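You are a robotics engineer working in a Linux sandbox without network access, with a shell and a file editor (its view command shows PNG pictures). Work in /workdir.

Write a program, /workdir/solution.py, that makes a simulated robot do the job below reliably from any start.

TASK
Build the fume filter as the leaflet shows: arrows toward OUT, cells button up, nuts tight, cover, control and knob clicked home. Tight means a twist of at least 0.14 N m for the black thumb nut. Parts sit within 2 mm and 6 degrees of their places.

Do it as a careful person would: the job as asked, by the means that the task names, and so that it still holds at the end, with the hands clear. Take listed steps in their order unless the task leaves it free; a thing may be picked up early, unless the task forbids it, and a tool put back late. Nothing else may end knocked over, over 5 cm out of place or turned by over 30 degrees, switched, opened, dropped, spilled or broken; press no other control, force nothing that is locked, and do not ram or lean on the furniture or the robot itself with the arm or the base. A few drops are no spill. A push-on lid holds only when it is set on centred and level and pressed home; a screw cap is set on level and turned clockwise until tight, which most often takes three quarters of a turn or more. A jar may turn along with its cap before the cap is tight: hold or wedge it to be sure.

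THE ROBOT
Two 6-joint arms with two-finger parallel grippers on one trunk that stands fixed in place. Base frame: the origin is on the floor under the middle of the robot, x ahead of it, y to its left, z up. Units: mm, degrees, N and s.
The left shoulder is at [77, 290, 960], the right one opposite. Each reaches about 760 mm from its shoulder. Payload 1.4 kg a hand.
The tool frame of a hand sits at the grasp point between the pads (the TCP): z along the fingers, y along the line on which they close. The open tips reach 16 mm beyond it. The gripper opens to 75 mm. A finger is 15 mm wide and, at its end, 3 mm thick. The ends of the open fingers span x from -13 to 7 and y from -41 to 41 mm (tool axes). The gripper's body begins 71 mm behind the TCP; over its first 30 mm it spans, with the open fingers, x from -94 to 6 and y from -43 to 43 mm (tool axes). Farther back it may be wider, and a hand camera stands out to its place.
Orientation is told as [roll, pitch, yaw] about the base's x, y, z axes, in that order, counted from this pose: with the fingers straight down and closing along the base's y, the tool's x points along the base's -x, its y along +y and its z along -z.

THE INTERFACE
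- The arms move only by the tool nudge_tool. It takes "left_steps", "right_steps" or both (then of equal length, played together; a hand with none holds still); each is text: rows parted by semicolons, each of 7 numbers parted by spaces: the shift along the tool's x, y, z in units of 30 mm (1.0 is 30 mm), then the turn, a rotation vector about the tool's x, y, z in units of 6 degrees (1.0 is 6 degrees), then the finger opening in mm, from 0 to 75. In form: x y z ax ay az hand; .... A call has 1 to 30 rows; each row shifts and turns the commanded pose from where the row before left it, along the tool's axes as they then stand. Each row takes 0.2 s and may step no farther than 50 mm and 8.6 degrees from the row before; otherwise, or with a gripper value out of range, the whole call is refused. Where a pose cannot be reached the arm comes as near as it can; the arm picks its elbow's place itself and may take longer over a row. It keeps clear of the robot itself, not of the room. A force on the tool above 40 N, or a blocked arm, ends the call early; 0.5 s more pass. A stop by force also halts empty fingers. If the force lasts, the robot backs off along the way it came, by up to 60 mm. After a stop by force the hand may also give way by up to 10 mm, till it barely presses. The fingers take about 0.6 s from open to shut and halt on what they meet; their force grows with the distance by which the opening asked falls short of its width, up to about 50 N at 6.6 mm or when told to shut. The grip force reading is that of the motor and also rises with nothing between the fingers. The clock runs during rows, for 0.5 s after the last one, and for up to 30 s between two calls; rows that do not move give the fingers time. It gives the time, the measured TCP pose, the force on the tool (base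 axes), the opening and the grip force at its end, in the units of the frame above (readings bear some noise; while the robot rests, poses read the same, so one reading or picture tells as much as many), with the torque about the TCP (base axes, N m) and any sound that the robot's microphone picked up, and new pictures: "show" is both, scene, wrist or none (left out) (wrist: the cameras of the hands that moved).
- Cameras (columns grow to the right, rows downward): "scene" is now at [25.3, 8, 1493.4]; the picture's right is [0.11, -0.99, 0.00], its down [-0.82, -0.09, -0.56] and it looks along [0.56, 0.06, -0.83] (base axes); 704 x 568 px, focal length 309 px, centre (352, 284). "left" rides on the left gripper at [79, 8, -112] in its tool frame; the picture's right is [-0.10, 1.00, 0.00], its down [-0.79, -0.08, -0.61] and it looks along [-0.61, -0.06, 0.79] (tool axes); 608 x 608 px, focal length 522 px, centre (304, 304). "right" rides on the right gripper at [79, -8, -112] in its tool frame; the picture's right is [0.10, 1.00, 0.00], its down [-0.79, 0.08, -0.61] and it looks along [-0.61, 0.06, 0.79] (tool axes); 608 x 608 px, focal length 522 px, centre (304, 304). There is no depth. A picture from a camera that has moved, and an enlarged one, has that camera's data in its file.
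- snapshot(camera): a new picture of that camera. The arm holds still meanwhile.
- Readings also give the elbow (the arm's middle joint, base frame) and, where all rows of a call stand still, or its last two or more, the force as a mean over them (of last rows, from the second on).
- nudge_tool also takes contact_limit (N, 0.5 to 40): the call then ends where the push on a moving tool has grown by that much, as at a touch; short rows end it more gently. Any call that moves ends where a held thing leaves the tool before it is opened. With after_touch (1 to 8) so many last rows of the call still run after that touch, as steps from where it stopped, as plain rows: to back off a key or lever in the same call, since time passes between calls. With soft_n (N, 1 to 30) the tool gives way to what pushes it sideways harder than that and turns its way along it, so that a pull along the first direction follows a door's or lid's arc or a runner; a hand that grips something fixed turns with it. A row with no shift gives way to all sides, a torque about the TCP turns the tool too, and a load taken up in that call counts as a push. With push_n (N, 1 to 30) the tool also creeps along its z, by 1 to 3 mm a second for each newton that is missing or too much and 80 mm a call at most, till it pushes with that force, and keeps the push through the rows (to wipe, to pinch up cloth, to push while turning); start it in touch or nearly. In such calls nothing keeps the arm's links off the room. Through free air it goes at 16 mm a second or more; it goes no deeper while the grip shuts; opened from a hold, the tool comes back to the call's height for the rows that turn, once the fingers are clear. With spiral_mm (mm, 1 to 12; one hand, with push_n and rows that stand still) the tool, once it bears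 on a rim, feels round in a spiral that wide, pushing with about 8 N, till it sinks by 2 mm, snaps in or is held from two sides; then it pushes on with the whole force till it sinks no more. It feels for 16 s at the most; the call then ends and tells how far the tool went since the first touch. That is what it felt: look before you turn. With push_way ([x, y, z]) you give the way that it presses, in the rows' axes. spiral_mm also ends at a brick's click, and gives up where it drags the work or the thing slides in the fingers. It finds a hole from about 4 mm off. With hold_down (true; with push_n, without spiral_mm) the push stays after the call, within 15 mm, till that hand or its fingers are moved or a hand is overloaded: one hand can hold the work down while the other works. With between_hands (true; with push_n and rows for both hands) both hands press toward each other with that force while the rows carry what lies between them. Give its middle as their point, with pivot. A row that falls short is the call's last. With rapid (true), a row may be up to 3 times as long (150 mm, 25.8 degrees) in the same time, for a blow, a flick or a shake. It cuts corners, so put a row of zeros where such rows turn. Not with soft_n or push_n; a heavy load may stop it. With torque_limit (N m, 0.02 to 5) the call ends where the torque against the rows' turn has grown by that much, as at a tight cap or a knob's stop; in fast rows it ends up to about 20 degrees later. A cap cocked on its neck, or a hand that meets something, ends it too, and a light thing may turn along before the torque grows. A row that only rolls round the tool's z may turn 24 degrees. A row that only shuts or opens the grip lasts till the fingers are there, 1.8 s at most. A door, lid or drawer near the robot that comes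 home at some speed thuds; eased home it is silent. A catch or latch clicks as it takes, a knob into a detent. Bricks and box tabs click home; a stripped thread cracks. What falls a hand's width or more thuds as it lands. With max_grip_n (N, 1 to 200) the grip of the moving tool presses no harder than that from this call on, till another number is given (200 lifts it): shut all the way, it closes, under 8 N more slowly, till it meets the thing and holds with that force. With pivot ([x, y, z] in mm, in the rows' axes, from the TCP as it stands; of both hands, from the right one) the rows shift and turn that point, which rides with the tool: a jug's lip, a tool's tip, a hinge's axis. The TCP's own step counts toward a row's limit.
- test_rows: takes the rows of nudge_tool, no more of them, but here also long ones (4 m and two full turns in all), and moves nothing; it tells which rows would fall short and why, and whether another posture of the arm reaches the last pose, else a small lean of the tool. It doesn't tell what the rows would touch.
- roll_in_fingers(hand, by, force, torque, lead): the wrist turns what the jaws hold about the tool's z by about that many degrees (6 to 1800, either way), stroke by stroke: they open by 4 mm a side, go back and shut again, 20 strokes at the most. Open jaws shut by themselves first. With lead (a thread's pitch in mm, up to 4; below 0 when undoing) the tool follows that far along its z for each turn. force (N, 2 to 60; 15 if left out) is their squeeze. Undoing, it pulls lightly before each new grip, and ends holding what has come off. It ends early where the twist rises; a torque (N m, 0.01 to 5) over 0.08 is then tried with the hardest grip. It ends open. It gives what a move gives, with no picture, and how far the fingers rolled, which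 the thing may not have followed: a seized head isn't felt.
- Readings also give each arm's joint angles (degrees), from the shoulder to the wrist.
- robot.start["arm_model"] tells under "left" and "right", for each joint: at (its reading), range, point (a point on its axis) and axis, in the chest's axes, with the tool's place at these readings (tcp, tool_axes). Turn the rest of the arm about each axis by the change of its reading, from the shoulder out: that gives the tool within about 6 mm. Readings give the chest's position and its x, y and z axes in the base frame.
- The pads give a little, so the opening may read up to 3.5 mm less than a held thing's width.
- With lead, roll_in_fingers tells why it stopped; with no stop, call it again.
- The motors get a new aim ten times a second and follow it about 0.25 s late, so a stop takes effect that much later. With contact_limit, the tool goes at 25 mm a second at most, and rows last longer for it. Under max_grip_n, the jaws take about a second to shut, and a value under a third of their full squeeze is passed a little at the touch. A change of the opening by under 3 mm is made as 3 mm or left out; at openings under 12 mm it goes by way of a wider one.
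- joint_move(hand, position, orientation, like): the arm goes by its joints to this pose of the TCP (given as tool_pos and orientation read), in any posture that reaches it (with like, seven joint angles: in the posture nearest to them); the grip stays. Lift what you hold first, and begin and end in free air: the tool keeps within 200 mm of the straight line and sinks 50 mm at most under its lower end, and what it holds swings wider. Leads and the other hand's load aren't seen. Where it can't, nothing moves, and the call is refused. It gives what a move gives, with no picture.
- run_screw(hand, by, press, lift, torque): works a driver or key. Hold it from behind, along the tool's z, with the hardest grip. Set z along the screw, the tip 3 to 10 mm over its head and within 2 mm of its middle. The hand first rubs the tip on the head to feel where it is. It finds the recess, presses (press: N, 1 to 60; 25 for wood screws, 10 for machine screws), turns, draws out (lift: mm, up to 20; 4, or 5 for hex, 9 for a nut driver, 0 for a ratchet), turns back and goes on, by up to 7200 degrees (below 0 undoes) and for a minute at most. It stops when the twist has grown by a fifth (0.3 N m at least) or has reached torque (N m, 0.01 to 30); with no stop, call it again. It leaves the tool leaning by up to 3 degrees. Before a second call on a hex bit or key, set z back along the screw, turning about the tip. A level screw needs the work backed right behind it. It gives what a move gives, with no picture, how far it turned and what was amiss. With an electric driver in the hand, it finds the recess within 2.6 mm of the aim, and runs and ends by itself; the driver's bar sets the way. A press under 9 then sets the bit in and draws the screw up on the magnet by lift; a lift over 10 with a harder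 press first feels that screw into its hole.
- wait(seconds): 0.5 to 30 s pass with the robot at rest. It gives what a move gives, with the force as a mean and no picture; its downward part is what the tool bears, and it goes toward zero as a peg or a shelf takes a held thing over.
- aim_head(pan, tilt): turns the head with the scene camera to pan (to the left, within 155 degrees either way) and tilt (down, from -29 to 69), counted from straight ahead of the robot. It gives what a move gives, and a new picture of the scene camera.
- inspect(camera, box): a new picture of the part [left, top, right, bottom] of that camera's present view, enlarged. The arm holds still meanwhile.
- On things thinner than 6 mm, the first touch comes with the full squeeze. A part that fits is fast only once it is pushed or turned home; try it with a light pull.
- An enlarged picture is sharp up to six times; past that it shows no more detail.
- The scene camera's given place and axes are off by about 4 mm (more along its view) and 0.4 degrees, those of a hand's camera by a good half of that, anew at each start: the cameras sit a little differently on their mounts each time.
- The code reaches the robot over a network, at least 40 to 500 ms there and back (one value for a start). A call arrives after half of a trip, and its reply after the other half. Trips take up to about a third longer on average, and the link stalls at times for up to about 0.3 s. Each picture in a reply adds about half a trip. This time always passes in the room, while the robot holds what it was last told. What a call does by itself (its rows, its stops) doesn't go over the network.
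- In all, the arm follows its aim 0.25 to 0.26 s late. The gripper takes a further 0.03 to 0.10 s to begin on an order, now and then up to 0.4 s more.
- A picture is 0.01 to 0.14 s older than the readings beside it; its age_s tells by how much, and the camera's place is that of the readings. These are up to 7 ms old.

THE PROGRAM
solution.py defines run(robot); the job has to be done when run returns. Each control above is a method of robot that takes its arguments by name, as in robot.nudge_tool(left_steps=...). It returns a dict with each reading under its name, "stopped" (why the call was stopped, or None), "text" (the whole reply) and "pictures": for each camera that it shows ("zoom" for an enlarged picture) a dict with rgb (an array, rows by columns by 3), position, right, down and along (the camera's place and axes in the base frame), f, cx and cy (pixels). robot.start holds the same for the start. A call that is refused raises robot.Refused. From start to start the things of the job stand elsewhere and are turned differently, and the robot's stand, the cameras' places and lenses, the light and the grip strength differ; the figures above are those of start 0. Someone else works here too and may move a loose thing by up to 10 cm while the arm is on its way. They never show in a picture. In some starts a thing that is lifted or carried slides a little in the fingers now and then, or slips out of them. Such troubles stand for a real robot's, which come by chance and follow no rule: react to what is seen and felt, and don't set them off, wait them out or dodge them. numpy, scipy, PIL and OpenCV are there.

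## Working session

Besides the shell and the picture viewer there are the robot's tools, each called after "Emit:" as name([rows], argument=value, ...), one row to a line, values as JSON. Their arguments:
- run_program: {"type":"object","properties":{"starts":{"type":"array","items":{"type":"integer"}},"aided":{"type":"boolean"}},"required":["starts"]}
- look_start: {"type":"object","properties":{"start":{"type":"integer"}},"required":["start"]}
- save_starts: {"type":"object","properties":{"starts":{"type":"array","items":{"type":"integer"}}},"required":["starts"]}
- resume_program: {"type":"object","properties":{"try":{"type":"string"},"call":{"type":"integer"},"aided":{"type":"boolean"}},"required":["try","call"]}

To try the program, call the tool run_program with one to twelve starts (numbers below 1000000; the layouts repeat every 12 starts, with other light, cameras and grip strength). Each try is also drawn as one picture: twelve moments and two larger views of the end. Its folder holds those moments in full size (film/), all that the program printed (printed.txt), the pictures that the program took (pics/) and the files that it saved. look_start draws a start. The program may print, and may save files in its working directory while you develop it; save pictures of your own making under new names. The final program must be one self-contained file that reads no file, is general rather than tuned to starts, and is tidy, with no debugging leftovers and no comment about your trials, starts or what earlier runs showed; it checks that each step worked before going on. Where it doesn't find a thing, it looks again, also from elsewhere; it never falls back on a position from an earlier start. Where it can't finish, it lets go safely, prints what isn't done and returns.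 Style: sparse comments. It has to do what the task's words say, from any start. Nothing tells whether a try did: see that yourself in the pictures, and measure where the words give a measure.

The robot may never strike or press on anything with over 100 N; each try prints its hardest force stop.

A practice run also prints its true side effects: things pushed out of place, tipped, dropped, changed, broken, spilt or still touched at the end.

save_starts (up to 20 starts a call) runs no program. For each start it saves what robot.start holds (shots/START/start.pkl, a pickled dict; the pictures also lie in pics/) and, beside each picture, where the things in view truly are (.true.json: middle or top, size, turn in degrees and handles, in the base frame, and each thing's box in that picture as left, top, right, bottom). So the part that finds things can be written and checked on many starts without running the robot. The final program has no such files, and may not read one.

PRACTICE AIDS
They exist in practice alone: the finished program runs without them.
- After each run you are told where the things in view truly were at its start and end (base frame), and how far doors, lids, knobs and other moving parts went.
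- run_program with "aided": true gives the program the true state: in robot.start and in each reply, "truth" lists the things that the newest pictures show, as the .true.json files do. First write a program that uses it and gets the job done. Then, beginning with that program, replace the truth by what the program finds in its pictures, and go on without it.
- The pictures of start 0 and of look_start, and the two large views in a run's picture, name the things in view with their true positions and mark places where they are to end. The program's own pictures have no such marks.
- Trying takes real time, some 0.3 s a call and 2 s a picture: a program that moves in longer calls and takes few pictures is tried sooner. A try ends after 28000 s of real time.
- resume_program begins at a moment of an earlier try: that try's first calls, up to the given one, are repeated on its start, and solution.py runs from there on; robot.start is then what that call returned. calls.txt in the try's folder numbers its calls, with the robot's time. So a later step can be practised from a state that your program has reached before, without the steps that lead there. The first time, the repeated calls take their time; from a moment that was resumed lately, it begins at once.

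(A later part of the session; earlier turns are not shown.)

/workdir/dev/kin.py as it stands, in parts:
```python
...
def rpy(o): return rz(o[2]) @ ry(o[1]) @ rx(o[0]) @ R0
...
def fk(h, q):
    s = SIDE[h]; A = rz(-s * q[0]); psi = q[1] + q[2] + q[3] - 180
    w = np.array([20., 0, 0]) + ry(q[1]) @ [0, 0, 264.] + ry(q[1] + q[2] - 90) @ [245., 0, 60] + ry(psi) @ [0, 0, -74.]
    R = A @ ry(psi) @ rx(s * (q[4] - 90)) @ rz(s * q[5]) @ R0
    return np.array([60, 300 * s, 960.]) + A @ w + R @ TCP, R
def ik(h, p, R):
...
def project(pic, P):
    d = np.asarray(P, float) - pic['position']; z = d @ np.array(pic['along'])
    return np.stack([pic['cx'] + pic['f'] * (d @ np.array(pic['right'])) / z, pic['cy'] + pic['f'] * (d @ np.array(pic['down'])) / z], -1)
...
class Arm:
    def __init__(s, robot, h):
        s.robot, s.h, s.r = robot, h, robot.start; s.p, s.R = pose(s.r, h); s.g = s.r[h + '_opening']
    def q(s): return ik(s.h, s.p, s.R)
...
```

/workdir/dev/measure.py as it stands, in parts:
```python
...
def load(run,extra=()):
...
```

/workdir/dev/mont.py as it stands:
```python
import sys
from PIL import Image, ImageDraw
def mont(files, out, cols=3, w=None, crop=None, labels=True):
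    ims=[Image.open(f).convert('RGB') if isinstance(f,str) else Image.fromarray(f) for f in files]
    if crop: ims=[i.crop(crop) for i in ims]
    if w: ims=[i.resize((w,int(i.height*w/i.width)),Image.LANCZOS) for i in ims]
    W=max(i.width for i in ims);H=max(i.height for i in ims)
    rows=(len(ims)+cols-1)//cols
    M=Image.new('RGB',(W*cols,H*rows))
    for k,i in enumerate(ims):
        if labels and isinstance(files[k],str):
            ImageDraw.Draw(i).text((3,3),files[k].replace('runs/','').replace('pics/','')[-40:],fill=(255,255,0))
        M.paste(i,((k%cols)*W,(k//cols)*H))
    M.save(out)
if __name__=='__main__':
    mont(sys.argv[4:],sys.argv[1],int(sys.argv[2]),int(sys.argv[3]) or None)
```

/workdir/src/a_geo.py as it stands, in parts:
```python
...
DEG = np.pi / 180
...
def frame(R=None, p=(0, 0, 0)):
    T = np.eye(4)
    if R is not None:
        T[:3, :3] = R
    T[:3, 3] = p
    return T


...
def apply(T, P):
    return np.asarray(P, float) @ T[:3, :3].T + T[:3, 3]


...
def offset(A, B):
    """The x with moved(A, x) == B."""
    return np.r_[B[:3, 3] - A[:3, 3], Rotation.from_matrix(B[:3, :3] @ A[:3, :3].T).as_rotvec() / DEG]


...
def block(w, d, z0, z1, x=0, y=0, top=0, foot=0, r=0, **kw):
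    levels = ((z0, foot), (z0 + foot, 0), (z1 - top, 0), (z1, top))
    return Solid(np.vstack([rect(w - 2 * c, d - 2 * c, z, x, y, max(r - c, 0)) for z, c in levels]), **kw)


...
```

View /tmp/m.png

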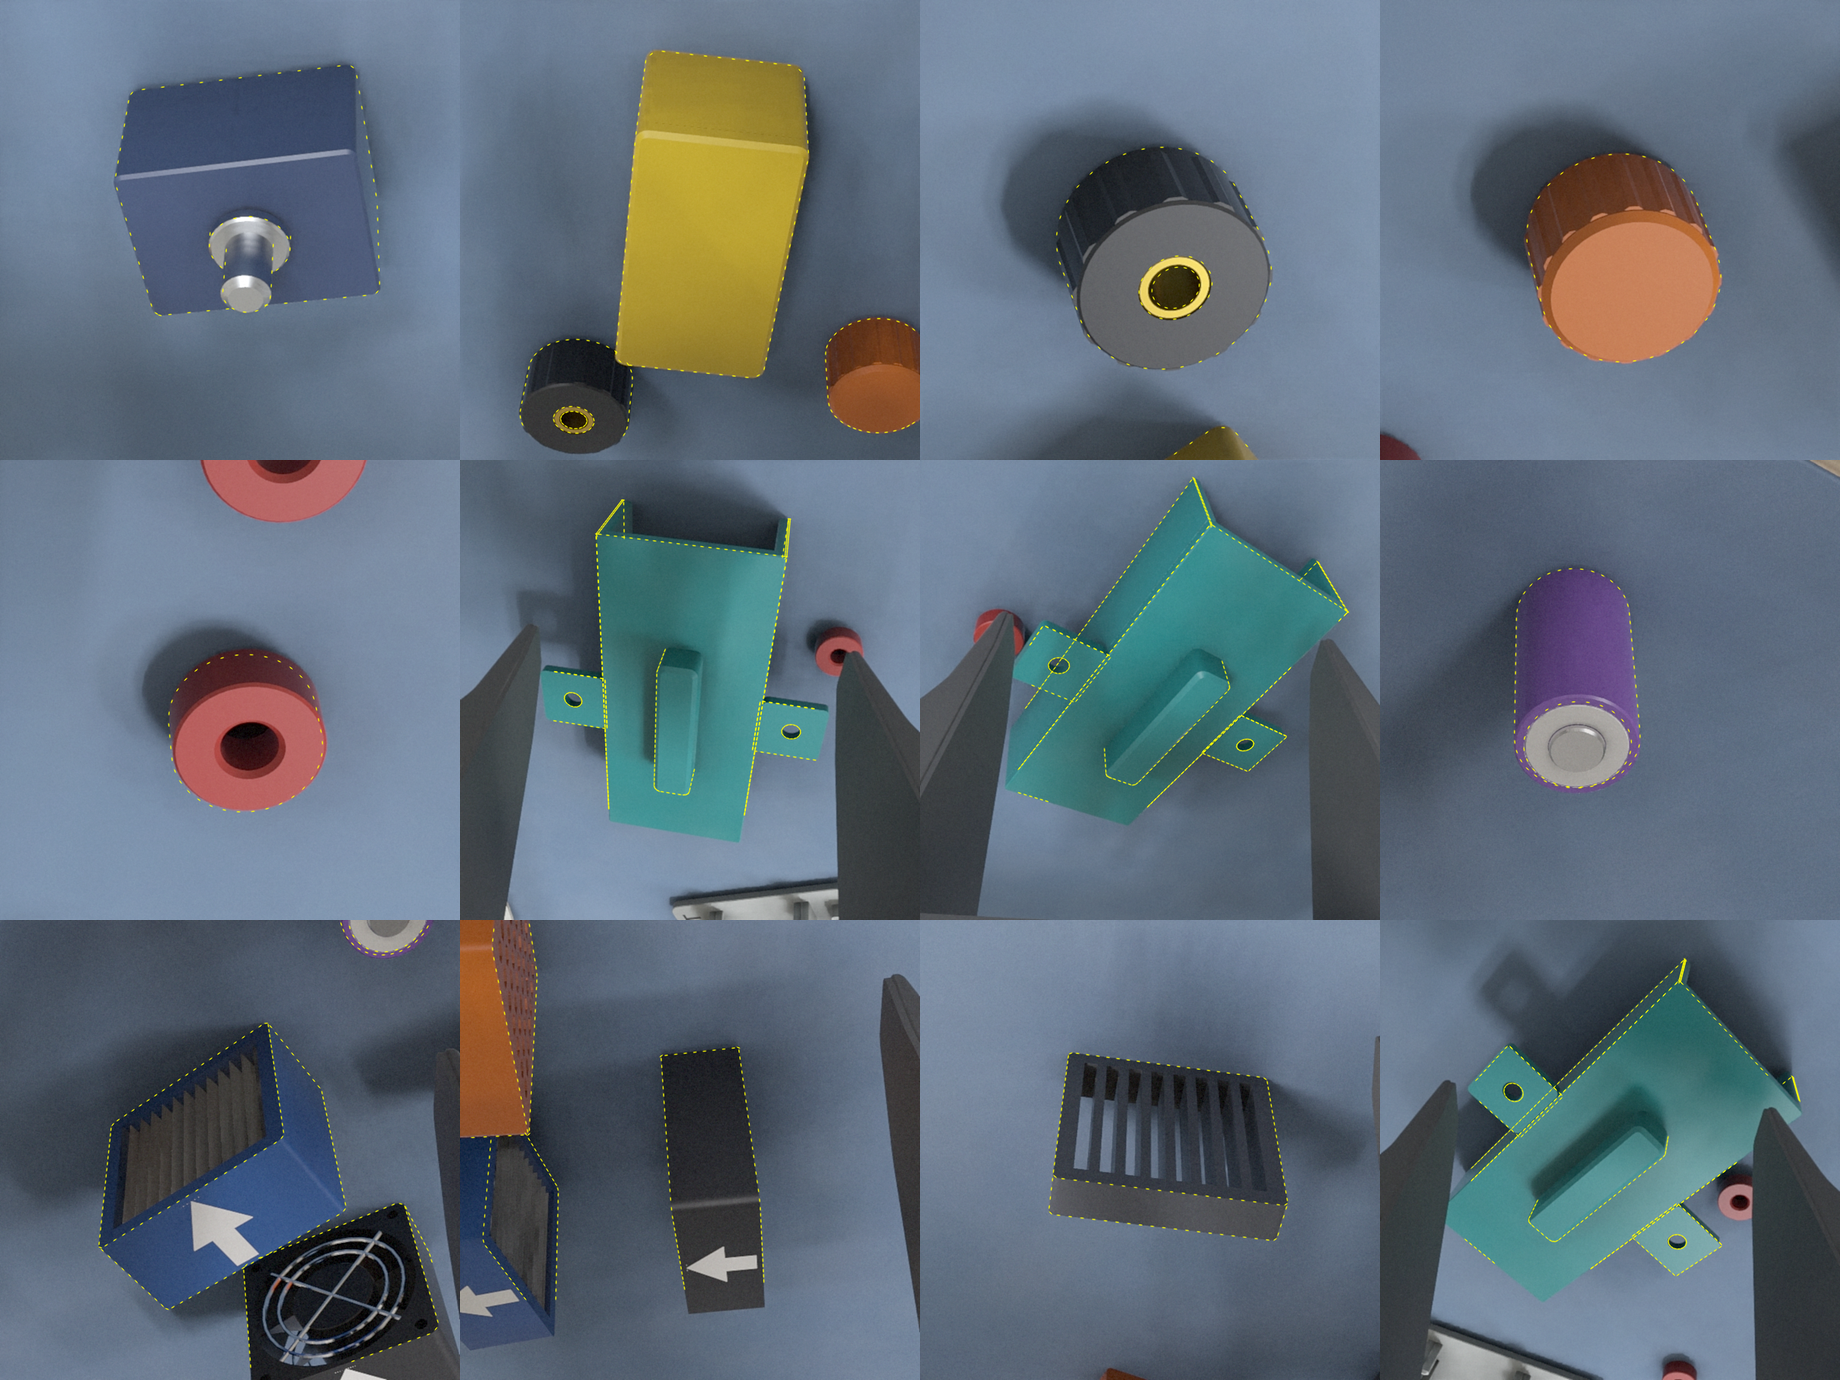

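```bash
cd /workdir; cat > /tmp/e.py <<'E'
import sys,pickle; sys.path.insert(0,'dev'); import kin
exec(open('src/a_geo.py').read())
np.set_printoptions(precision=2,suppress=True,linewidth=200)
def FK(h,q): p,R=kin.fk(h,q); return frame(R,p)
def jac(h,q): T=FK(h,q); return np.array([offset(T,FK(h,q+.01*e))/.01 for e in np.eye(6)]).T
def feats(h,q,which):
    T=FK(h,q); J=jac(h,q); F=[];S=[]
    if 'q' in which: F.append(J); S+=[1.5]*6
    if 'tool' in which: F.append(np.kron(np.eye(2),T[:3,:3])); S+=[2]*3+[.5]*3
    if 'world' in which:
        p=T[:3,3]-[500,0,740]; F.append(np.block([[np.eye(3),DEG*np.cross(np.eye(3),p).T],[np.zeros((3,3)),np.eye(3)]])); S+=[3]*3+[.5]*3
    if 'sag' in which:
        c=apply(T,[-44,0,-130]); tau=np.array([(J[:3,j]+DEG*np.cross(J[3:,j],c-T[:3,3]))[2] for j in range(6)])/DEG/400
        F.append((J*tau)[:,1:5]); S+=[1,1,2,2]
    if 'gain' in which: F.append(J*(q-[30,40,70,60,90,0])/100); S+=[1]*6
    if 'cyc' in which: F.append(J*np.sin(q*DEG)); F.append(J*np.cos(q*DEG)); S+=[1]*12
    return np.hstack(F),np.array(S,float)
D=pickle.load(open('/tmp/armerr.pkl','rb')); sig=np.array([1,1,1,.3,.3,.3])
for which in(['q'],['q','tool'],['q','tool','world'],['q','tool','world','sag'],['q','tool','world','gain'],['q','tool','world','sag','gain','cyc']):
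    print(which)
    for k,G in enumerate(D):
        for h in('left','right'):
            X=[(kin.ik(h,g[1][:3,3],g[1][:3,:3]),offset(g[1],g[2])) for g in G if g[0]==h]; X=[x for x in X if x[0] is not None]
            F=[feats(h,q,which)[0] for q,_ in X]; S=feats(h,X[0][0],which)[1]; r=[]
            def solve(I):
                A=np.vstack([F[i]/sig[:,None] for i in I]); b=np.concatenate([X[i][1]/sig for i in I]); return np.linalg.solve(A.T@A+np.diag(1/S**2),A.T@b)
            for i in range(len(X)): r.append(X[i][1]-F[i]@solve([j for j in range(len(X)) if j!=i]))
            print('  ',k,h,len(X),np.sqrt(np.mean(np.square(r),0)),solve(range(len(X))) if len(which)in(2,4) and which[-1]!='gain' else '')
E
python /tmp/e.py
```

```text
['q']
   0 left 18 [3.08 3.15 1.76 0.24 0.35 0.2 ] 
   0 right 20 [1.58 1.67 0.93 0.4  0.33 0.19] 
   1 left 10 [0.86 1.2  0.62 0.14 0.15 0.2 ] 
   1 right 6 [1.89 2.04 1.37 0.37 0.23 0.3 ] 
['q', 'tool']
   0 left 18 [2.71 3.08 1.99 0.3  0.34 0.19] [-0.12  1.05 -0.94  1.28 -0.34 -3.07  1.46  1.27 -1.77 -0.02  0.24  0.28]
   0 right 20 [1.66 1.47 1.22 0.37 0.31 0.17] [ 0.57  0.95 -0.24 -0.09  2.02 -0.49 -0.66 -0.55 -1.16 -0.03 -0.17 -0.03]
   1 left 10 [0.57 1.19 0.58 0.07 0.12 0.19] [-0.59  0.13  0.28 -0.23 -1.48 -1.74 -0.05  0.94 -1.    0.04 -0.17  0.15]
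   1 right 6 [1.4  0.81 1.16 0.32 0.1  0.28] [ 0.34  0.96 -0.33  0.56  1.49 -0.38 -3.65  1.39  0.49  0.01 -0.22 -0.11]
['q', 'tool', 'world']
   0 left 18 [1.3  1.03 0.71 0.25 0.23 0.19] 
   0 right 20 [0.81 0.9  0.64 0.31 0.28 0.17] 
   1 left 10 [0.7  0.99 0.59 0.12 0.1  0.17] 
   1 right 6 [1.42 1.04 1.15 0.26 0.12 0.26] 
['q', 'tool', 'world', 'sag']
   0 left 18 [1.1  0.92 0.66 0.24 0.22 0.19] [-0.66 -0.7   0.15  1.43 -0.62 -3.28  1.58  1.3  -2.01 -0.02  0.05  0.3   8.89 -4.34 -2.3   0.2  -0.33 -0.29 -0.33 -1.36 -2.83 -0.03]
   0 right 20 [0.79 0.9  0.75 0.3  0.22 0.17] [ 0.15 -0.07  0.84  0.01  1.79 -0.84 -0.87 -0.45  0.74 -0.07 -0.28 -0.07  5.39  3.73  0.68 -0.16 -0.34  0.   -0.2  -0.19 -2.32 -0.11]
   1 left 10 [0.68 0.99 0.59 0.12 0.1  0.17] [-0.46 -0.21  0.37 -0.2  -1.61 -1.3  -0.15  0.86 -0.32  0.02 -0.19  0.1   1.43  0.91 -0.12  0.13 -0.11 -0.35 -0.08 -0.27 -0.78  0.02]
   1 right 6 [1.43 1.05 1.15 0.26 0.12 0.26] [ 0.13  0.64 -0.24  0.7   1.05 -0.43 -3.35  1.23  0.49 -0.03 -0.32 -0.11  0.76  0.46 -0.34 -0.36 -0.24  0.03 -0.11 -0.02 -0.05  0.01]
['q', 'tool', 'world', 'gain']
   0 left 18 [1.07 0.9  0.74 0.25 0.24 0.21] 
   0 right 20 [0.78 0.76 0.68 0.29 0.25 0.2 ] 
   1 left 10 [0.67 0.92 0.55 0.09 0.1  0.19] 
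   1 right 6 [1.54 1.22 1.47 0.3  0.15 0.27] 
['q', 'tool', 'world', 'sag', 'gain', 'cyc']
   0 left 18 [0.85 0.84 0.73 0.23 0.24 0.23] 
   0 right 20 [0.84 0.72 0.67 0.28 0.22 0.21] 
   1 left 10 [0.62 0.85 0.58 0.09 0.1  0.18] 
   1 right 6 [1.66 1.39 2.07 0.33 0.21 0.35] 
```

```bash
cd /workdir
cat dev/kin.py > solution.py; cat >> solution.py <<'E'
def go(robot):
    L, Rr = Arm(robot,'left'), Arm(robot,'right')
    L.go([250,500,960],rpy([0,0,30])); Rr.go([250,-340,960],rpy([0,0,-10]))
    pic=robot.aim_head(pan=0,tilt=54)['pictures']['scene']; H,W=pic['rgb'].shape[:2]
    u=project(pic,[[240,0,740],[820,0,790],[450,30,740]]); h=u[0,1]-u[1,1]; w=h*W/H
    for i in(-1,0): robot.inspect(camera='scene',box=[u[2,0]+i*w,u[1,1],u[2,0]+(i+1)*w,u[0,1]])
E
```

```text
(no output)
```

Emit:
run_program(starts=[12,13,14,15,16,17,18,19,20,21,22,23], aided=true)

```text
start 12: the program ran to its end; ended at 4 s after 5 calls; force stops 0; side effects: none; picture: runs/014_start12/film.png
truly, at the start (base frame, mm): filter base middle [560.0, -7.0, 780.0], turned -68.0 degrees; filter grille middle [443.0, 383.0, 765.0], turned -81.0 degrees; dust filter middle [397.0, 202.0, 765.0], turned -67.0 degrees; pleated filter middle [569.0, 238.0, 765.0], turned -84.0 degrees; carbon cartridge middle [483.0, 264.0, 765.0], turned -98.0 degrees; carbon cartridge middle [561.0, 144.0, 765.0], turned -89.0 degrees; filter fan middle [566.0, 301.0, 765.0], turned -94.0 degrees; filter grille middle [691.0, 122.0, 765.0], turned -123.0 degrees; filter hood middle [627.0, -223.0, 764.0], turned -95.0 degrees; damper ring middle [512.0, -137.0, 744.0], turned -92.0 degrees; battery cell middle [508.0, 199.0, 758.0], turned -125.0 degrees; damper ring middle [515.0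, -175.0, 744.0], turned -91.0 degrees; battery cell middle [376.0, 69.0, 758.0], turned -62.0 degrees; black thumb nut middle [442.0, -256.0, 747.0], turned -81.0 degrees; black thumb nut middle [557.0, -337.0, 747.0], turned -113.0 degrees; cell cover middle [431.0, -197.0, 752.0], turned -59.0 degrees
truly, at the end (base frame, mm): filter base middle [560.0, -7.0, 780.0], turned -68.0 degrees; filter grille middle [443.0, 383.0, 765.0], turned -81.0 degrees; dust filter middle [397.0, 202.0, 765.0], turned -67.0 degrees; pleated filter middle [569.0, 238.0, 765.0], turned -84.0 degrees; carbon cartridge middle [483.0, 264.0, 765.0], turned -98.0 degrees; carbon cartridge middle [561.0, 144.0, 765.0], turned -89.0 degrees; filter fan middle [566.0, 301.0, 765.0], turned -94.0 degrees; filter grille middle [691.0, 122.0, 765.0], turned -123.0 degrees; filter hood middle [627.0, -223.0, 764.0], turned -95.0 degrees; damper ring middle [512.0, -137.0, 744.0], turned -92.0 degrees; battery cell middle [508.0, 199.0, 758.0], turned -125.0 degrees; damper ring middle [515.0, -175.0, 744.0], turned -91.0 degrees; battery cell middle [376.0, 69.0, 758.0], turned -62.0 degrees; black thumb nut middle [442.0, -256.0, 747.0], turned -81.0 degrees; black thumb nut middle [557.0, -337.0, 747.0], turned -113.0 degrees; cell cover middle [431.0, -197.0, 752.0], turned -59.0 degrees

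start 13: the program ran to its end; ended at 5 s after 5 calls; force stops 0; side effects: none; picture: runs/014_start13/film.png
truly, at the start (base frame, mm): filter base middle [580.0, 36.0, 780.0], turned -77.0 degrees; filter grille middle [383.0, 222.0, 765.0], turned -60.0 degrees; dust filter middle [473.0, 168.0, 765.0], turned -123.0 degrees; pleated filter middle [589.0, 388.0, 765.0], turned -116.0 degrees; carbon cartridge middle [495.0, 252.0, 765.0], turned -62.0 degrees; carbon cartridge middle [585.0, 185.0, 765.0], turned -65.0 degrees; filter fan middle [539.0, 310.0, 765.0], turned -121.0 degrees; filter grille middle [728.0, 240.0, 765.0], turned -65.0 degrees; filter hood middle [634.0, -168.0, 764.0], turned -77.0 degrees; damper ring middle [520.0, -166.0, 744.0], turned -65.0 degrees; battery cell middle [380.0, 75.0, 758.0], turned -77.0 degrees; damper ring middle [528.0, -254.0, 744.0], turned -116.0 degrees; battery cell middle [466.0, 44.0, 758.0], turned -63.0 degrees; black thumb nut middle [636.0, -320.0, 747.0], turned -67.0 degrees; black thumb nut middle [585.0, -307.0, 747.0], turned -87.0 degrees; cell cover middle [405.0, -289.0, 752.0], turned -98.0 degrees
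truly, at the end (base frame, mm): filter base middle [580.0, 36.0, 780.0], turned -77.0 degrees; filter grille middle [383.0, 222.0, 765.0], turned -60.0 degrees; dust filter middle [473.0, 168.0, 765.0], turned -123.0 degrees; pleated filter middle [589.0, 388.0, 765.0], turned -116.0 degrees; carbon cartridge middle [495.0, 252.0, 765.0], turned -62.0 degrees; carbon cartridge middle [585.0, 185.0, 765.0], turned -65.0 degrees; filter fan middle [539.0, 310.0, 765.0], turned -121.0 degrees; filter grille middle [728.0, 240.0, 765.0], turned -65.0 degrees; filter hood middle [634.0, -168.0, 764.0], turned -77.0 degrees; damper ring middle [520.0, -166.0, 744.0], turned -65.0 degrees; battery cell middle [380.0, 75.0, 758.0], turned -77.0 degrees; damper ring middle [528.0, -254.0, 744.0], turned -116.0 degrees; battery cell middle [466.0, 44.0, 758.0], turned -63.0 degrees; black thumb nut middle [636.0, -320.0, 747.0], turned -67.0 degrees; black thumb nut middle [585.0, -307.0, 747.0], turned -87.0 degrees; cell cover middle [405.0, -289.0, 752.0], turned -98.0 degrees

start 14: the program ran to its end; ended at 6 s after 5 calls; force stops 0; side effects: none; picture: runs/014_start14/film.png
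truly, at the start (base frame, mm): filter base middle [559.0, 47.0, 780.0], turned -99.0 degrees; filter grille middle [500.0, 342.0, 765.0], turned -66.0 degrees; dust filter middle [570.0, 190.0, 765.0], turned -121.0 degrees; pleated filter middle [601.0, 322.0, 765.0], turned -121.0 degrees; carbon cartridge middle [391.0, 270.0, 765.0], turned -58.0 degrees; carbon cartridge middle [669.0, 209.0, 765.0], turned -75.0 degrees; filter fan middle [560.0, 258.0, 765.0], turned -56.0 degrees; filter grille middle [650.0, 163.0, 765.0], turned -103.0 degrees; filter hood middle [621.0, -162.0, 764.0], turned -96.0 degrees; battery cell middle [386.0, 54.0, 758.0], turned -75.0 degrees; damper ring middle [517.0, -172.0, 744.0], turned -114.0 degrees; battery cell middle [401.0, 99.0, 758.0], turned -72.0 degrees; black thumb nut middle [643.0, -320.0, 747.0], turned -113.0 degrees; black thumb nut middle [553.0, -314.0, 747.0], turned -124.0 degrees; cell cover middle [444.0, -223.0, 752.0], turned -106.0 degrees; speed control middle [435.0, -79.0, 755.0], turned -82.0 degrees
truly, at the end (base frame, mm): filter base middle [559.0, 47.0, 780.0], turned -99.0 degrees; filter grille middle [500.0, 342.0, 765.0], turned -66.0 degrees; dust filter middle [570.0, 190.0, 765.0], turned -121.0 degrees; pleated filter middle [601.0, 322.0, 765.0], turned -121.0 degrees; carbon cartridge middle [391.0, 270.0, 765.0], turned -58.0 degrees; carbon cartridge middle [669.0, 209.0, 765.0], turned -75.0 degrees; filter fan middle [560.0, 258.0, 765.0], turned -56.0 degrees; filter grille middle [650.0, 163.0, 765.0], turned -103.0 degrees; filter hood middle [621.0, -162.0, 764.0], turned -96.0 degrees; damper ring middle [520.0, -99.0, 744.0], turned -92.0 degrees; battery cell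 middle [386.0, 54.0, 758.0], turned -75.0 degrees; damper ring middle [517.0, -172.0, 744.0], turned -114.0 degrees; battery cell middle [401.0, 99.0, 758.0], turned -72.0 degrees; black thumb nut middle [643.0, -320.0, 747.0], turned -113.0 degrees; black thumb nut middle [553.0, -314.0, 747.0], turned -124.0 degrees; cell cover middle [444.0, -223.0, 752.0], turned -106.0 degrees

start 15: the program ran to its end; ended at 8 s after 5 calls; force stops 0; side effects: none; picture: runs/014_start15/film.png
truly, at the start (base frame, mm): filter base middle [559.0, 22.0, 780.0], turned -64.0 degrees; filter grille middle [530.0, 283.0, 765.0], turned -53.0 degrees; dust filter middle [396.0, 207.0, 765.0], turned -102.0 degrees; pleated filter middle [535.0, 356.0, 765.0], turned -61.0 degrees; carbon cartridge middle [422.0, 258.0, 765.0], turned -95.0 degrees; carbon cartridge middle [679.0, 191.0, 765.0], turned -82.0 degrees; filter fan middle [601.0, 259.0, 765.0], turned -109.0 degrees; filter grille middle [677.0, 147.0, 765.0], turned -93.0 degrees; filter hood middle [720.0, -197.0, 764.0], turned -88.0 degrees; damper ring middle [392.0, -28.0, 744.0], turned -102.0 degrees; battery cell middle [395.0, 90.0, 758.0], turned -117.0 degrees; damper ring middle [516.0, -122.0, 744.0], turned -72.0 degrees; battery cell middle [518.0, 213.0, 758.0], turned -92.0 degrees; black thumb nut middle [572.0, -217.0, 747.0], turned -71.0 degrees; black thumb nut middle [463.0, -362.0, 747.0], turned -62.0 degrees; cell cover middle [395.0, -299.0, 752.0], turned -47.0 degrees
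truly, at the end (base frame, mm): filter base middle [559.0, 22.0, 780.0], turned -64.0 degrees; filter grille middle [530.0, 283.0, 765.0], turned -53.0 degrees; dust filter middle [396.0, 207.0, 765.0], turned -102.0 degrees; pleated filter middle [535.0, 356.0, 765.0], turned -61.0 degrees; carbon cartridge middle [422.0, 258.0, 765.0], turned -95.0 degrees; carbon cartridge middle [679.0, 191.0, 765.0], turned -82.0 degrees; filter fan middle [601.0, 259.0, 765.0], turned -109.0 degrees; filter grille middle [677.0, 147.0, 765.0], turned -93.0 degrees; filter hood middle [720.0, -197.0, 764.0], turned -88.0 degrees; damper ring middle [392.0, -28.0, 744.0], turned -102.0 degrees; battery cell middle [395.0, 90.0, 758.0], turned -117.0 degrees; damper ring middle [516.0, -122.0, 744.0], turned -72.0 degrees; battery cell middle [518.0, 213.0, 758.0], turned -92.0 degrees; black thumb nut middle [572.0, -217.0, 747.0], turned -71.0 degrees; black thumb nut middle [463.0, -362.0, 747.0], turned -62.0 degrees; cell cover middle [395.0, -299.0, 752.0], turned -47.0 degrees

start 16: the program ran to its end; ended at 6 s after 5 calls; force stops 0; side effects: none; picture: runs/014_start16/film.png
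truly, at the start (base frame, mm): filter base middle [594.0, 56.0, 780.0], turned -97.0 degrees; filter grille middle [531.0, 347.0, 765.0], turned -98.0 degrees; dust filter middle [450.0, 196.0, 765.0], turned -66.0 degrees; pleated filter middle [496.0, 443.0, 765.0], turned -59.0 degrees; carbon cartridge middle [459.0, 316.0, 765.0], turned -94.0 degrees; carbon cartridge middle [561.0, 201.0, 765.0], turned -118.0 degrees; filter fan middle [676.0, 247.0, 765.0], turned -85.0 degrees; filter grille middle [606.0, 326.0, 765.0], turned -72.0 degrees; filter hood middle [646.0, -138.0, 764.0], turned -64.0 degrees; damper ring middle [485.0, -123.0, 744.0], turned -105.0 degrees; battery cell middle [368.0, 94.0, 758.0], turned -114.0 degrees; damper ring middle [527.0, -125.0, 744.0], turned -98.0 degrees; battery cell middle [475.0, 134.0, 758.0], turned -121.0 degrees; black thumb nut middle [521.0, -217.0, 747.0], turned -60.0 degrees; black thumb nut middle [571.0, -297.0, 747.0], turned -91.0 degrees; cell cover middle [451.0, -276.0, 752.0], turned -88.0 degrees
truly, at the end (base frame, mm): filter base middle [594.0, 56.0, 780.0], turned -97.0 degrees; filter grille middle [531.0, 347.0, 765.0], turned -98.0 degrees; dust filter middle [450.0, 196.0, 765.0], turned -66.0 degrees; pleated filter middle [496.0, 443.0, 765.0], turned -59.0 degrees; carbon cartridge middle [459.0, 316.0, 765.0], turned -94.0 degrees; carbon cartridge middle [561.0, 201.0, 765.0], turned -118.0 degrees; filter fan middle [676.0, 247.0, 765.0], turned -85.0 degrees; filter grille middle [606.0, 326.0, 765.0], turned -72.0 degrees; filter hood middle [646.0, -138.0, 764.0], turned -64.0 degrees; damper ring middle [485.0, -123.0, 744.0], turned -105.0 degrees; battery cell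 middle [368.0, 94.0, 758.0], turned -114.0 degrees; damper ring middle [527.0, -125.0, 744.0], turned -98.0 degrees; battery cell middle [475.0, 134.0, 758.0], turned -121.0 degrees; black thumb nut middle [521.0, -217.0, 747.0], turned -60.0 degrees; black thumb nut middle [571.0, -297.0, 747.0], turned -91.0 degrees; cell cover middle [451.0, -276.0, 752.0], turned -88.0 degrees

start 17: the program ran to its end; ended at 5 s after 5 calls; force stops 0; side effects: none; picture: runs/014_start17/film.png
truly, at the start (base frame, mm): filter base middle [555.0, 21.0, 780.0], turned -59.0 degrees; filter grille middle [588.0, 335.0, 765.0], turned -75.0 degrees; dust filter middle [414.0, 207.0, 765.0], turned -108.0 degrees; pleated filter middle [658.0, 330.0, 765.0], turned -87.0 degrees; carbon cartridge middle [455.0, 289.0, 765.0], turned -56.0 degrees; carbon cartridge middle [560.0, 242.0, 765.0], turned -96.0 degrees; filter fan middle [666.0, 181.0, 765.0], turned -74.0 degrees; filter grille middle [735.0, 252.0, 765.0], turned -65.0 degrees; filter hood middle [692.0, -213.0, 764.0], turned -94.0 degrees; battery cell middle [557.0, 156.0, 758.0], turned -57.0 degrees; battery cell middle [473.0, 159.0, 758.0], turned -120.0 degrees; black thumb nut middle [576.0, -280.0, 747.0], turned -65.0 degrees; black thumb nut middle [398.0, -313.0, 747.0], turned -65.0 degrees; cell cover middle [469.0, -318.0, 752.0], turned -77.0 degrees; speed control middle [385.0, -71.0, 755.0], turned -99.0 degrees; speed knob middle [375.0, -17.0, 747.0], turned -112.0 degrees
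truly, at the end (base frame, mm): filter base middle [555.0, 21.0, 780.0], turned -59.0 degrees; filter grille middle [588.0, 335.0, 765.0], turned -75.0 degrees; dust filter middle [414.0, 207.0, 765.0], turned -108.0 degrees; pleated filter middle [658.0, 330.0, 765.0], turned -87.0 degrees; carbon cartridge middle [455.0, 289.0, 765.0], turned -56.0 degrees; carbon cartridge middle [560.0, 242.0, 765.0], turned -96.0 degrees; filter fan middle [666.0, 181.0, 765.0], turned -74.0 degrees; filter grille middle [735.0, 252.0, 765.0], turned -65.0 degrees; filter hood middle [692.0, -213.0, 764.0], turned -94.0 degrees; damper ring middle [501.0, -140.0, 744.0], turned -108.0 degrees; battery cell middle [557.0, 156.0, 758.0], turned -57.0 degrees; damper ring middle [575.0, -174.0, 744.0], turned -72.0 degrees; battery cell middle [473.0, 159.0, 758.0], turned -120.0 degrees; black thumb nut middle [576.0, -280.0, 747.0], turned -65.0 degrees; black thumb nut middle [398.0, -313.0, 747.0], turned -65.0 degrees; cell cover middle [469.0, -318.0, 752.0], turned -77.0 degrees

start 18: the program ran to its end; ended at 6 s after 5 calls; force stops 0; side effects: none; picture: runs/014_start18/film.png
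truly, at the start (base frame, mm): filter base middle [605.0, 55.0, 780.0], turned -97.0 degrees; filter grille middle [474.0, 361.0, 765.0], turned -69.0 degrees; dust filter middle [490.0, 116.0, 765.0], turned -81.0 degrees; pleated filter middle [577.0, 353.0, 765.0], turned -107.0 degrees; carbon cartridge middle [419.0, 252.0, 765.0], turned -88.0 degrees; carbon cartridge middle [686.0, 193.0, 765.0], turned -65.0 degrees; filter fan middle [543.0, 296.0, 765.0], turned -81.0 degrees; filter grille middle [692.0, 268.0, 765.0], turned -114.0 degrees; filter hood middle [725.0, -200.0, 764.0], turned -87.0 degrees; damper ring middle [615.0, -113.0, 744.0], turned -72.0 degrees; battery cell middle [533.0, 222.0, 758.0], turned -82.0 degrees; damper ring middle [487.0, -241.0, 744.0], turned -129.0 degrees; battery cell middle [419.0, 142.0, 758.0], turned -97.0 degrees; black thumb nut middle [562.0, -154.0, 747.0], turned -104.0 degrees; black thumb nut middle [467.0, -368.0, 747.0], turned -62.0 degrees; cell cover middle [381.0, -202.0, 752.0], turned -65.0 degrees
truly, at the end (base frame, mm): filter base middle [605.0, 55.0, 780.0], turned -97.0 degrees; filter grille middle [474.0, 361.0, 765.0], turned -69.0 degrees; dust filter middle [490.0, 116.0, 765.0], turned -81.0 degrees; pleated filter middle [577.0, 353.0, 765.0], turned -107.0 degrees; carbon cartridge middle [419.0, 252.0, 765.0], turned -88.0 degrees; carbon cartridge middle [686.0, 193.0, 765.0], turned -65.0 degrees; filter fan middle [543.0, 296.0, 765.0], turned -81.0 degrees; filter grille middle [692.0, 268.0, 765.0], turned -114.0 degrees; filter hood middle [725.0, -200.0, 764.0], turned -87.0 degrees; damper ring middle [615.0, -113.0, 744.0], turned -72.0 degrees; battery cell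 middle [533.0, 222.0, 758.0], turned -82.0 degrees; damper ring middle [487.0, -241.0, 744.0], turned -129.0 degrees; battery cell middle [419.0, 142.0, 758.0], turned -97.0 degrees; black thumb nut middle [562.0, -154.0, 747.0], turned -104.0 degrees; black thumb nut middle [467.0, -368.0, 747.0], turned -62.0 degrees; cell cover middle [381.0, -202.0, 752.0], turned -65.0 degrees

start 19: the program ran to its end; ended at 6 s after 5 calls; force stops 0; side effects: none; picture: runs/014_start19/film.png
truly, at the start (base frame, mm): filter base middle [619.0, 21.0, 780.0], turned -99.0 degrees; filter grille middle [438.0, 332.0, 765.0], turned -86.0 degrees; dust filter middle [480.0, 275.0, 765.0], turned -106.0 degrees; pleated filter middle [553.0, 247.0, 765.0], turned -95.0 degrees; carbon cartridge middle [383.0, 289.0, 765.0], turned -55.0 degrees; carbon cartridge middle [616.0, 205.0, 765.0], turned -104.0 degrees; filter fan middle [652.0, 288.0, 765.0], turned -80.0 degrees; filter grille middle [610.0, 157.0, 765.0], turned -65.0 degrees; filter hood middle [668.0, -189.0, 764.0], turned -97.0 degrees; damper ring middle [501.0, -102.0, 744.0], turned -99.0 degrees; battery cell middle [493.0, 40.0, 758.0], turned -66.0 degrees; damper ring middle [416.0, -154.0, 744.0], turned -119.0 degrees; battery cell middle [517.0, 200.0, 758.0], turned -75.0 degrees; black thumb nut middle [624.0, -322.0, 747.0], turned -116.0 degrees; black thumb nut middle [434.0, -310.0, 747.0], turned -122.0 degrees; cell cover middle [469.0, -253.0, 752.0], turned -89.0 degrees
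truly, at the end (base frame, mm): filter base middle [619.0, 21.0, 780.0], turned -99.0 degrees; filter grille middle [438.0, 332.0, 765.0], turned -86.0 degrees; dust filter middle [480.0, 275.0, 765.0], turned -106.0 degrees; pleated filter middle [553.0, 247.0, 765.0], turned -95.0 degrees; carbon cartridge middle [383.0, 289.0, 765.0], turned -55.0 degrees; carbon cartridge middle [616.0, 205.0, 765.0], turned -104.0 degrees; filter fan middle [652.0, 288.0, 765.0], turned -80.0 degrees; filter grille middle [610.0, 157.0, 765.0], turned -65.0 degrees; filter hood middle [668.0, -189.0, 764.0], turned -97.0 degrees; damper ring middle [501.0, -102.0, 744.0], turned -99.0 degrees; battery cell middle [493.0, 40.0, 758.0], turned -66.0 degrees; damper ring middle [416.0, -154.0, 744.0], turned -119.0 degrees; battery cell middle [517.0, 200.0, 758.0], turned -75.0 degrees; black thumb nut middle [624.0, -322.0, 747.0], turned -116.0 degrees; black thumb nut middle [434.0, -310.0, 747.0], turned -122.0 degrees; cell cover middle [469.0, -253.0, 752.0], turned -89.0 degrees

start 20: the program ran to its end; ended at 6 s after 5 calls; force stops 0; side effects: none; picture: runs/014_start20/film.png
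truly, at the start (base frame, mm): filter base middle [502.0, 67.0, 780.0], turned -98.0 degrees; filter grille middle [362.0, 351.0, 765.0], turned -51.0 degrees; dust filter middle [332.0, 238.0, 765.0], turned -62.0 degrees; pleated filter middle [605.0, 395.0, 765.0], turned -79.0 degrees; carbon cartridge middle [505.0, 213.0, 765.0], turned -87.0 degrees; carbon cartridge middle [533.0, 293.0, 765.0], turned -78.0 degrees; filter fan middle [614.0, 251.0, 765.0], turned -101.0 degrees; filter grille middle [572.0, 209.0, 765.0], turned -77.0 degrees; filter hood middle [606.0, -205.0, 764.0], turned -94.0 degrees; damper ring middle [526.0, -82.0, 744.0], turned -90.0 degrees; battery cell middle [317.0, 124.0, 758.0], turned -82.0 degrees; damper ring middle [433.0, -47.0, 744.0], turned -118.0 degrees; battery cell middle [405.0, 212.0, 758.0], turned -67.0 degrees; black thumb nut middle [514.0, -193.0, 747.0], turned -96.0 degrees; black thumb nut middle [473.0, -312.0, 747.0], turned -67.0 degrees; cell cover middle [340.0, -194.0, 752.0], turned -84.0 degrees
truly, at the end (base frame, mm): filter base middle [502.0, 67.0, 780.0], turned -98.0 degrees; filter grille middle [362.0, 351.0, 765.0], turned -51.0 degrees; dust filter middle [332.0, 238.0, 765.0], turned -62.0 degrees; pleated filter middle [605.0, 395.0, 765.0], turned -79.0 degrees; carbon cartridge middle [505.0, 213.0, 765.0], turned -87.0 degrees; carbon cartridge middle [533.0, 293.0, 765.0], turned -78.0 degrees; filter fan middle [614.0, 251.0, 765.0], turned -101.0 degrees; filter grille middle [572.0, 209.0, 765.0], turned -77.0 degrees; filter hood middle [606.0, -205.0, 764.0], turned -94.0 degrees; damper ring middle [526.0, -82.0, 744.0], turned -90.0 degrees; battery cell middle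 [317.0, 124.0, 758.0], turned -82.0 degrees; damper ring middle [433.0, -47.0, 744.0], turned -118.0 degrees; battery cell middle [405.0, 212.0, 758.0], turned -67.0 degrees; black thumb nut middle [514.0, -193.0, 747.0], turned -96.0 degrees; black thumb nut middle [473.0, -312.0, 747.0], turned -67.0 degrees; cell cover middle [340.0, -194.0, 752.0], turned -84.0 degrees

start 21: the program ran to its end; ended at 4 s after 5 calls; force stops 0; side effects: none; picture: runs/014_start21/film.png
truly, at the start (base frame, mm): filter base middle [564.0, -13.0, 780.0], turned -79.0 degrees; filter grille middle [572.0, 229.0, 765.0], turned -93.0 degrees; dust filter middle [529.0, 110.0, 765.0], turned -122.0 degrees; pleated filter middle [559.0, 384.0, 765.0], turned -127.0 degrees; carbon cartridge middle [503.0, 275.0, 765.0], turned -57.0 degrees; carbon cartridge middle [638.0, 205.0, 765.0], turned -102.0 degrees; filter fan middle [595.0, 285.0, 765.0], turned -65.0 degrees; filter grille middle [604.0, 135.0, 765.0], turned -75.0 degrees; filter hood middle [672.0, -253.0, 764.0], turned -104.0 degrees; damper ring middle [457.0, -102.0, 744.0], turned -85.0 degrees; battery cell middle [498.0, 163.0, 758.0], turned -64.0 degrees; damper ring middle [501.0, -153.0, 744.0], turned -73.0 degrees; battery cell middle [377.0, -43.0, 758.0], turned -95.0 degrees; black thumb nut middle [575.0, -185.0, 747.0], turned -97.0 degrees; black thumb nut middle [570.0, -286.0, 747.0], turned -112.0 degrees; cell cover middle [477.0, -301.0, 752.0], turned -74.0 degrees
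truly, at the end (base frame, mm): filter base middle [564.0, -13.0, 780.0], turned -79.0 degrees; filter grille middle [572.0, 229.0, 765.0], turned -93.0 degrees; dust filter middle [529.0, 110.0, 765.0], turned -122.0 degrees; pleated filter middle [559.0, 384.0, 765.0], turned -127.0 degrees; carbon cartridge middle [503.0, 275.0, 765.0], turned -57.0 degrees; carbon cartridge middle [638.0, 205.0, 765.0], turned -102.0 degrees; filter fan middle [595.0, 285.0, 765.0], turned -65.0 degrees; filter grille middle [604.0, 135.0, 765.0], turned -75.0 degrees; filter hood middle [672.0, -253.0, 764.0], turned -104.0 degrees; damper ring middle [457.0, -102.0, 744.0], turned -85.0 degrees; battery cell middle [498.0, 163.0, 758.0], turned -64.0 degrees; damper ring middle [501.0, -153.0, 744.0], turned -73.0 degrees; battery cell middle [377.0, -43.0, 758.0], turned -95.0 degrees; black thumb nut middle [575.0, -185.0, 747.0], turned -97.0 degrees; black thumb nut middle [570.0, -286.0, 747.0], turned -112.0 degrees; cell cover middle [477.0, -301.0, 752.0], turned -74.0 degrees

start 22: the program crashed; ended at 0 s after 1 calls; force stops 0; side effects: none; picture: runs/014_start22/film.png
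truly, at the start (base frame, mm): filter base middle [618.0, -9.0, 780.0], turned -94.0 degrees; filter grille middle [447.0, 368.0, 765.0], turned -66.0 degrees; dust filter middle [421.0, 208.0, 765.0], turned -59.0 degrees; pleated filter middle [582.0, 391.0, 765.0], turned -104.0 degrees; carbon cartridge middle [457.0, 292.0, 765.0], turned -95.0 degrees; carbon cartridge middle [595.0, 242.0, 765.0], turned -107.0 degrees; filter fan middle [575.0, 289.0, 765.0], turned -103.0 degrees; filter grille middle [679.0, 137.0, 765.0], turned -92.0 degrees; filter hood middle [642.0, -186.0, 764.0], turned -102.0 degrees; damper ring middle [446.0, -69.0, 744.0], turned -114.0 degrees; battery cell middle [397.0, 54.0, 758.0], turned -71.0 degrees; damper ring middle [470.0, -137.0, 744.0], turned -112.0 degrees; battery cell middle [427.0, 154.0, 758.0], turned -117.0 degrees; black thumb nut middle [515.0, -287.0, 747.0], turned -86.0 degrees; black thumb nut middle [422.0, -352.0, 747.0], turned -95.0 degrees; cell cover middle [406.0, -246.0, 752.0], turned -118.0 degrees
truly, at the end (base frame, mm): filter base middle [618.0, -9.0, 780.0], turned -94.0 degrees; filter grille middle [447.0, 368.0, 765.0], turned -66.0 degrees; dust filter middle [421.0, 208.0, 765.0], turned -59.0 degrees; pleated filter middle [582.0, 391.0, 765.0], turned -104.0 degrees; carbon cartridge middle [457.0, 292.0, 765.0], turned -95.0 degrees; carbon cartridge middle [595.0, 242.0, 765.0], turned -107.0 degrees; filter fan middle [575.0, 289.0, 765.0], turned -103.0 degrees; filter grille middle [679.0, 137.0, 765.0], turned -92.0 degrees; filter hood middle [642.0, -186.0, 764.0], turned -102.0 degrees; damper ring middle [446.0, -69.0, 744.0], turned -114.0 degrees; battery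 cell middle [397.0, 54.0, 758.0], turned -71.0 degrees; damper ring middle [470.0, -137.0, 744.0], turned -112.0 degrees; battery cell middle [427.0, 154.0, 758.0], turned -117.0 degrees; black thumb nut middle [515.0, -287.0, 747.0], turned -86.0 degrees; black thumb nut middle [422.0, -352.0, 747.0], turned -95.0 degrees; cell cover middle [406.0, -246.0, 752.0], turned -118.0 degrees
Traceback (most recent call last):
  File "solution.py", line 90, in run
    try: go(robot)
         ~~^^^^^^^
  File "solution.py", line 94, in go
    L.go([250,500,960],rpy([0,0,30])); Rr.go([250,-340,960],rpy([0,0,-10]))
    ~~~~^^^^^^^^^^^^^^^^^^^^^^^^^^^^^
  File "solution.py", line 77, in go
    def go(s, p, R, **kw): return s.goq(ik(s.h, p, R), **kw)
                                  ~~~~~^^^^^^^^^^^^^^^^^^^^^
  File "solution.py", line 76, in goq
    return s.play(P[1:] + P[-1:] * hold, **kw)
           ~~~~~~^^^^^^^^^^^^^^^^^^^^^^^^^^^^^
  File "solution.py", line 68, in play
    s.r = s.robot.nudge_tool(**{s.h + '_steps': fmt(rows)}, **kw)
          ~~~~~~~~~~~~~~~~~~^^^^^^^^^^^^^^^^^^^^^^^^^^^^^^^^^^^^^
  File "solution.py", line 50, in call
    r = f(**kw); s.log.append((name, kw, r, s.tag)); return r
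Refused: 75.1 is not a number from 0 to 75

start 23: the program ran to its end; ended at 5 s after 5 calls; force stops 0; side effects: none; picture: runs/014_start23/film.png
truly, at the start (base frame, mm): filter base middle [549.0, 42.0, 780.0], turned -100.0 degrees; filter grille middle [384.0, 236.0, 765.0], turned -52.0 degrees; dust filter middle [458.0, 254.0, 765.0], turned -90.0 degrees; pleated filter middle [556.0, 356.0, 765.0], turned -94.0 degrees; carbon cartridge middle [579.0, 277.0, 765.0], turned -102.0 degrees; carbon cartridge middle [516.0, 173.0, 765.0], turned -93.0 degrees; filter fan middle [646.0, 162.0, 765.0], turned -114.0 degrees; filter grille middle [691.0, 238.0, 765.0], turned -84.0 degrees; filter hood middle [647.0, -264.0, 764.0], turned -122.0 degrees; damper ring middle [617.0, -109.0, 744.0], turned -76.0 degrees; battery cell middle [435.0, 32.0, 758.0], turned -80.0 degrees; damper ring middle [503.0, -179.0, 744.0], turned -74.0 degrees; battery cell middle [448.0, 163.0, 758.0], turned -110.0 degrees; black thumb nut middle [493.0, -276.0, 747.0], turned -73.0 degrees; cell cover middle [418.0, -332.0, 752.0], turned -54.0 degrees; speed control middle [458.0, -195.0, 755.0], turned -86.0 degrees
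truly, at the end (base frame, mm): filter base middle [549.0, 42.0, 780.0], turned -100.0 degrees; filter grille middle [384.0, 236.0, 765.0], turned -52.0 degrees; dust filter middle [458.0, 254.0, 765.0], turned -90.0 degrees; pleated filter middle [556.0, 356.0, 765.0], turned -94.0 degrees; carbon cartridge middle [579.0, 277.0, 765.0], turned -102.0 degrees; carbon cartridge middle [516.0, 173.0, 765.0], turned -93.0 degrees; filter fan middle [646.0, 162.0, 765.0], turned -114.0 degrees; filter grille middle [691.0, 238.0, 765.0], turned -84.0 degrees; filter hood middle [647.0, -264.0, 764.0], turned -122.0 degrees; damper ring middle [617.0, -109.0, 744.0], turned -76.0 degrees; battery cell middle [435.0, 32.0, 758.0], turned -80.0 degrees; damper ring middle [503.0, -179.0, 744.0], turned -74.0 degrees; battery cell middle [448.0, 163.0, 758.0], turned -110.0 degrees; black thumb nut middle [535.0, -266.0, 747.0], turned -85.0 degrees; black thumb nut middle [493.0, -276.0, 747.0], turned -73.0 degrees; cell cover middle [418.0, -332.0, 752.0], turned -54.0 degrees
```

```bash
cd /workdir
sed -i "s/s.g = s.r\[h + '_opening'\]/s.g = min(75, s.r[h + '_opening'])/" dev/kin.py
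python - <<'E'
import sys,pickle,glob,numpy as np; sys.path.insert(0,'dev')
from mont import mont
I=[]
for d in sorted(glob.glob('runs/014_start*')):
    L=pickle.load(open(d+'/log.pkl','rb'))
    if len(L)<5: continue
    a,b=[l[2]['pictures']['zoom'] for l in L[-2:]]
    print(d[-2:],a['rgb'].shape,b['rgb'].shape,[round(x[k],2) for x in(a,b) for k in('f','cx','cy')],[round(l[1]['box'][k],2) for l in L[-1:] for k in range(4)],len(L[-1][2]['truth']),len(L[-2][2]['truth']))
    h=min(a['rgb'].shape[0],b['rgb'].shape[0]); I.append(np.hstack([a['rgb'][:h],b['rgb'][:h]]))
mont(I[:4],'/tmp/m.png',2,900)
E
```

```text
12 (568, 704, 3) (568, 704, 3) [965.3, 737.3, 210.0, 965.4, 33.5, 210.0] [np.float64(340.86), np.float64(214.06), np.float64(575.24), np.float64(403.17)] 16 16
13 (568, 704, 3) (568, 704, 3) [965.3, 737.4, 210.5, 965.3, 33.4, 210.5] [np.float64(342.21), np.float64(222.25), np.float64(548.58), np.float64(388.76)] 16 16
14 (568, 704, 3) (568, 704, 3) [965.1, 737.0, 210.6, 965.3, 33.1, 210.6] [np.float64(342.08), np.float64(220.95), np.float64(553.02), np.float64(391.13)] 16 16
15 (568, 704, 3) (568, 704, 3) [965.0, 738.3, 209.3, 965.0, 34.5, 209.3] [np.float64(339.17), np.float64(206.0), np.float64(601.51), np.float64(417.66)] 16 16
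16 (568, 704, 3) (568, 704, 3) [964.6, 737.5, 208.5, 964.6, 33.7, 208.5] [np.float64(342.38), np.float64(224.25), np.float64(544.23), np.float64(387.1)] 16 16
17 (568, 704, 3) (568, 704, 3) [965.3, 737.7, 211.9, 965.3, 34.0, 211.9] [np.float64(342.35), np.float64(223.52), np.float64(543.32), np.float64(385.67)] 16 16
18 (568, 704, 3) (568, 704, 3) [965.5, 737.9, 212.2, 965.5, 34.2, 212.2] [np.float64(340.25), np.float64(210.54), np.float64(583.95), np.float64(407.16)] 16 16
19 (568, 704, 3) (568, 704, 3) [965.2, 736.7, 209.2, 965.2, 32.7, 209.2] [np.float64(342.4), np.float64(222.63), np.float64(549.01), np.float64(389.33)] 16 16
20 (568, 704, 3) (568, 704, 3) [965.5, 738.0, 211.9, 965.4, 34.2, 211.9] [np.float64(341.55), np.float64(218.91), np.float64(557.78), np.float64(393.37)] 16 16
21 (568, 704, 3) (568, 704, 3) [965.2, 737.4, 211.3, 965.2, 33.7, 211.3] [np.float64(341.67), np.float64(219.15), np.float64(557.87), np.float64(393.59)] 16 16
23 (568, 704, 3) (568, 704, 3) [965.3, 737.5, 209.7, 965.3, 33.5, 209.7] [np.float64(341.0), np.float64(215.15), np.float64(572.26), np.float64(401.73)] 16 16
```

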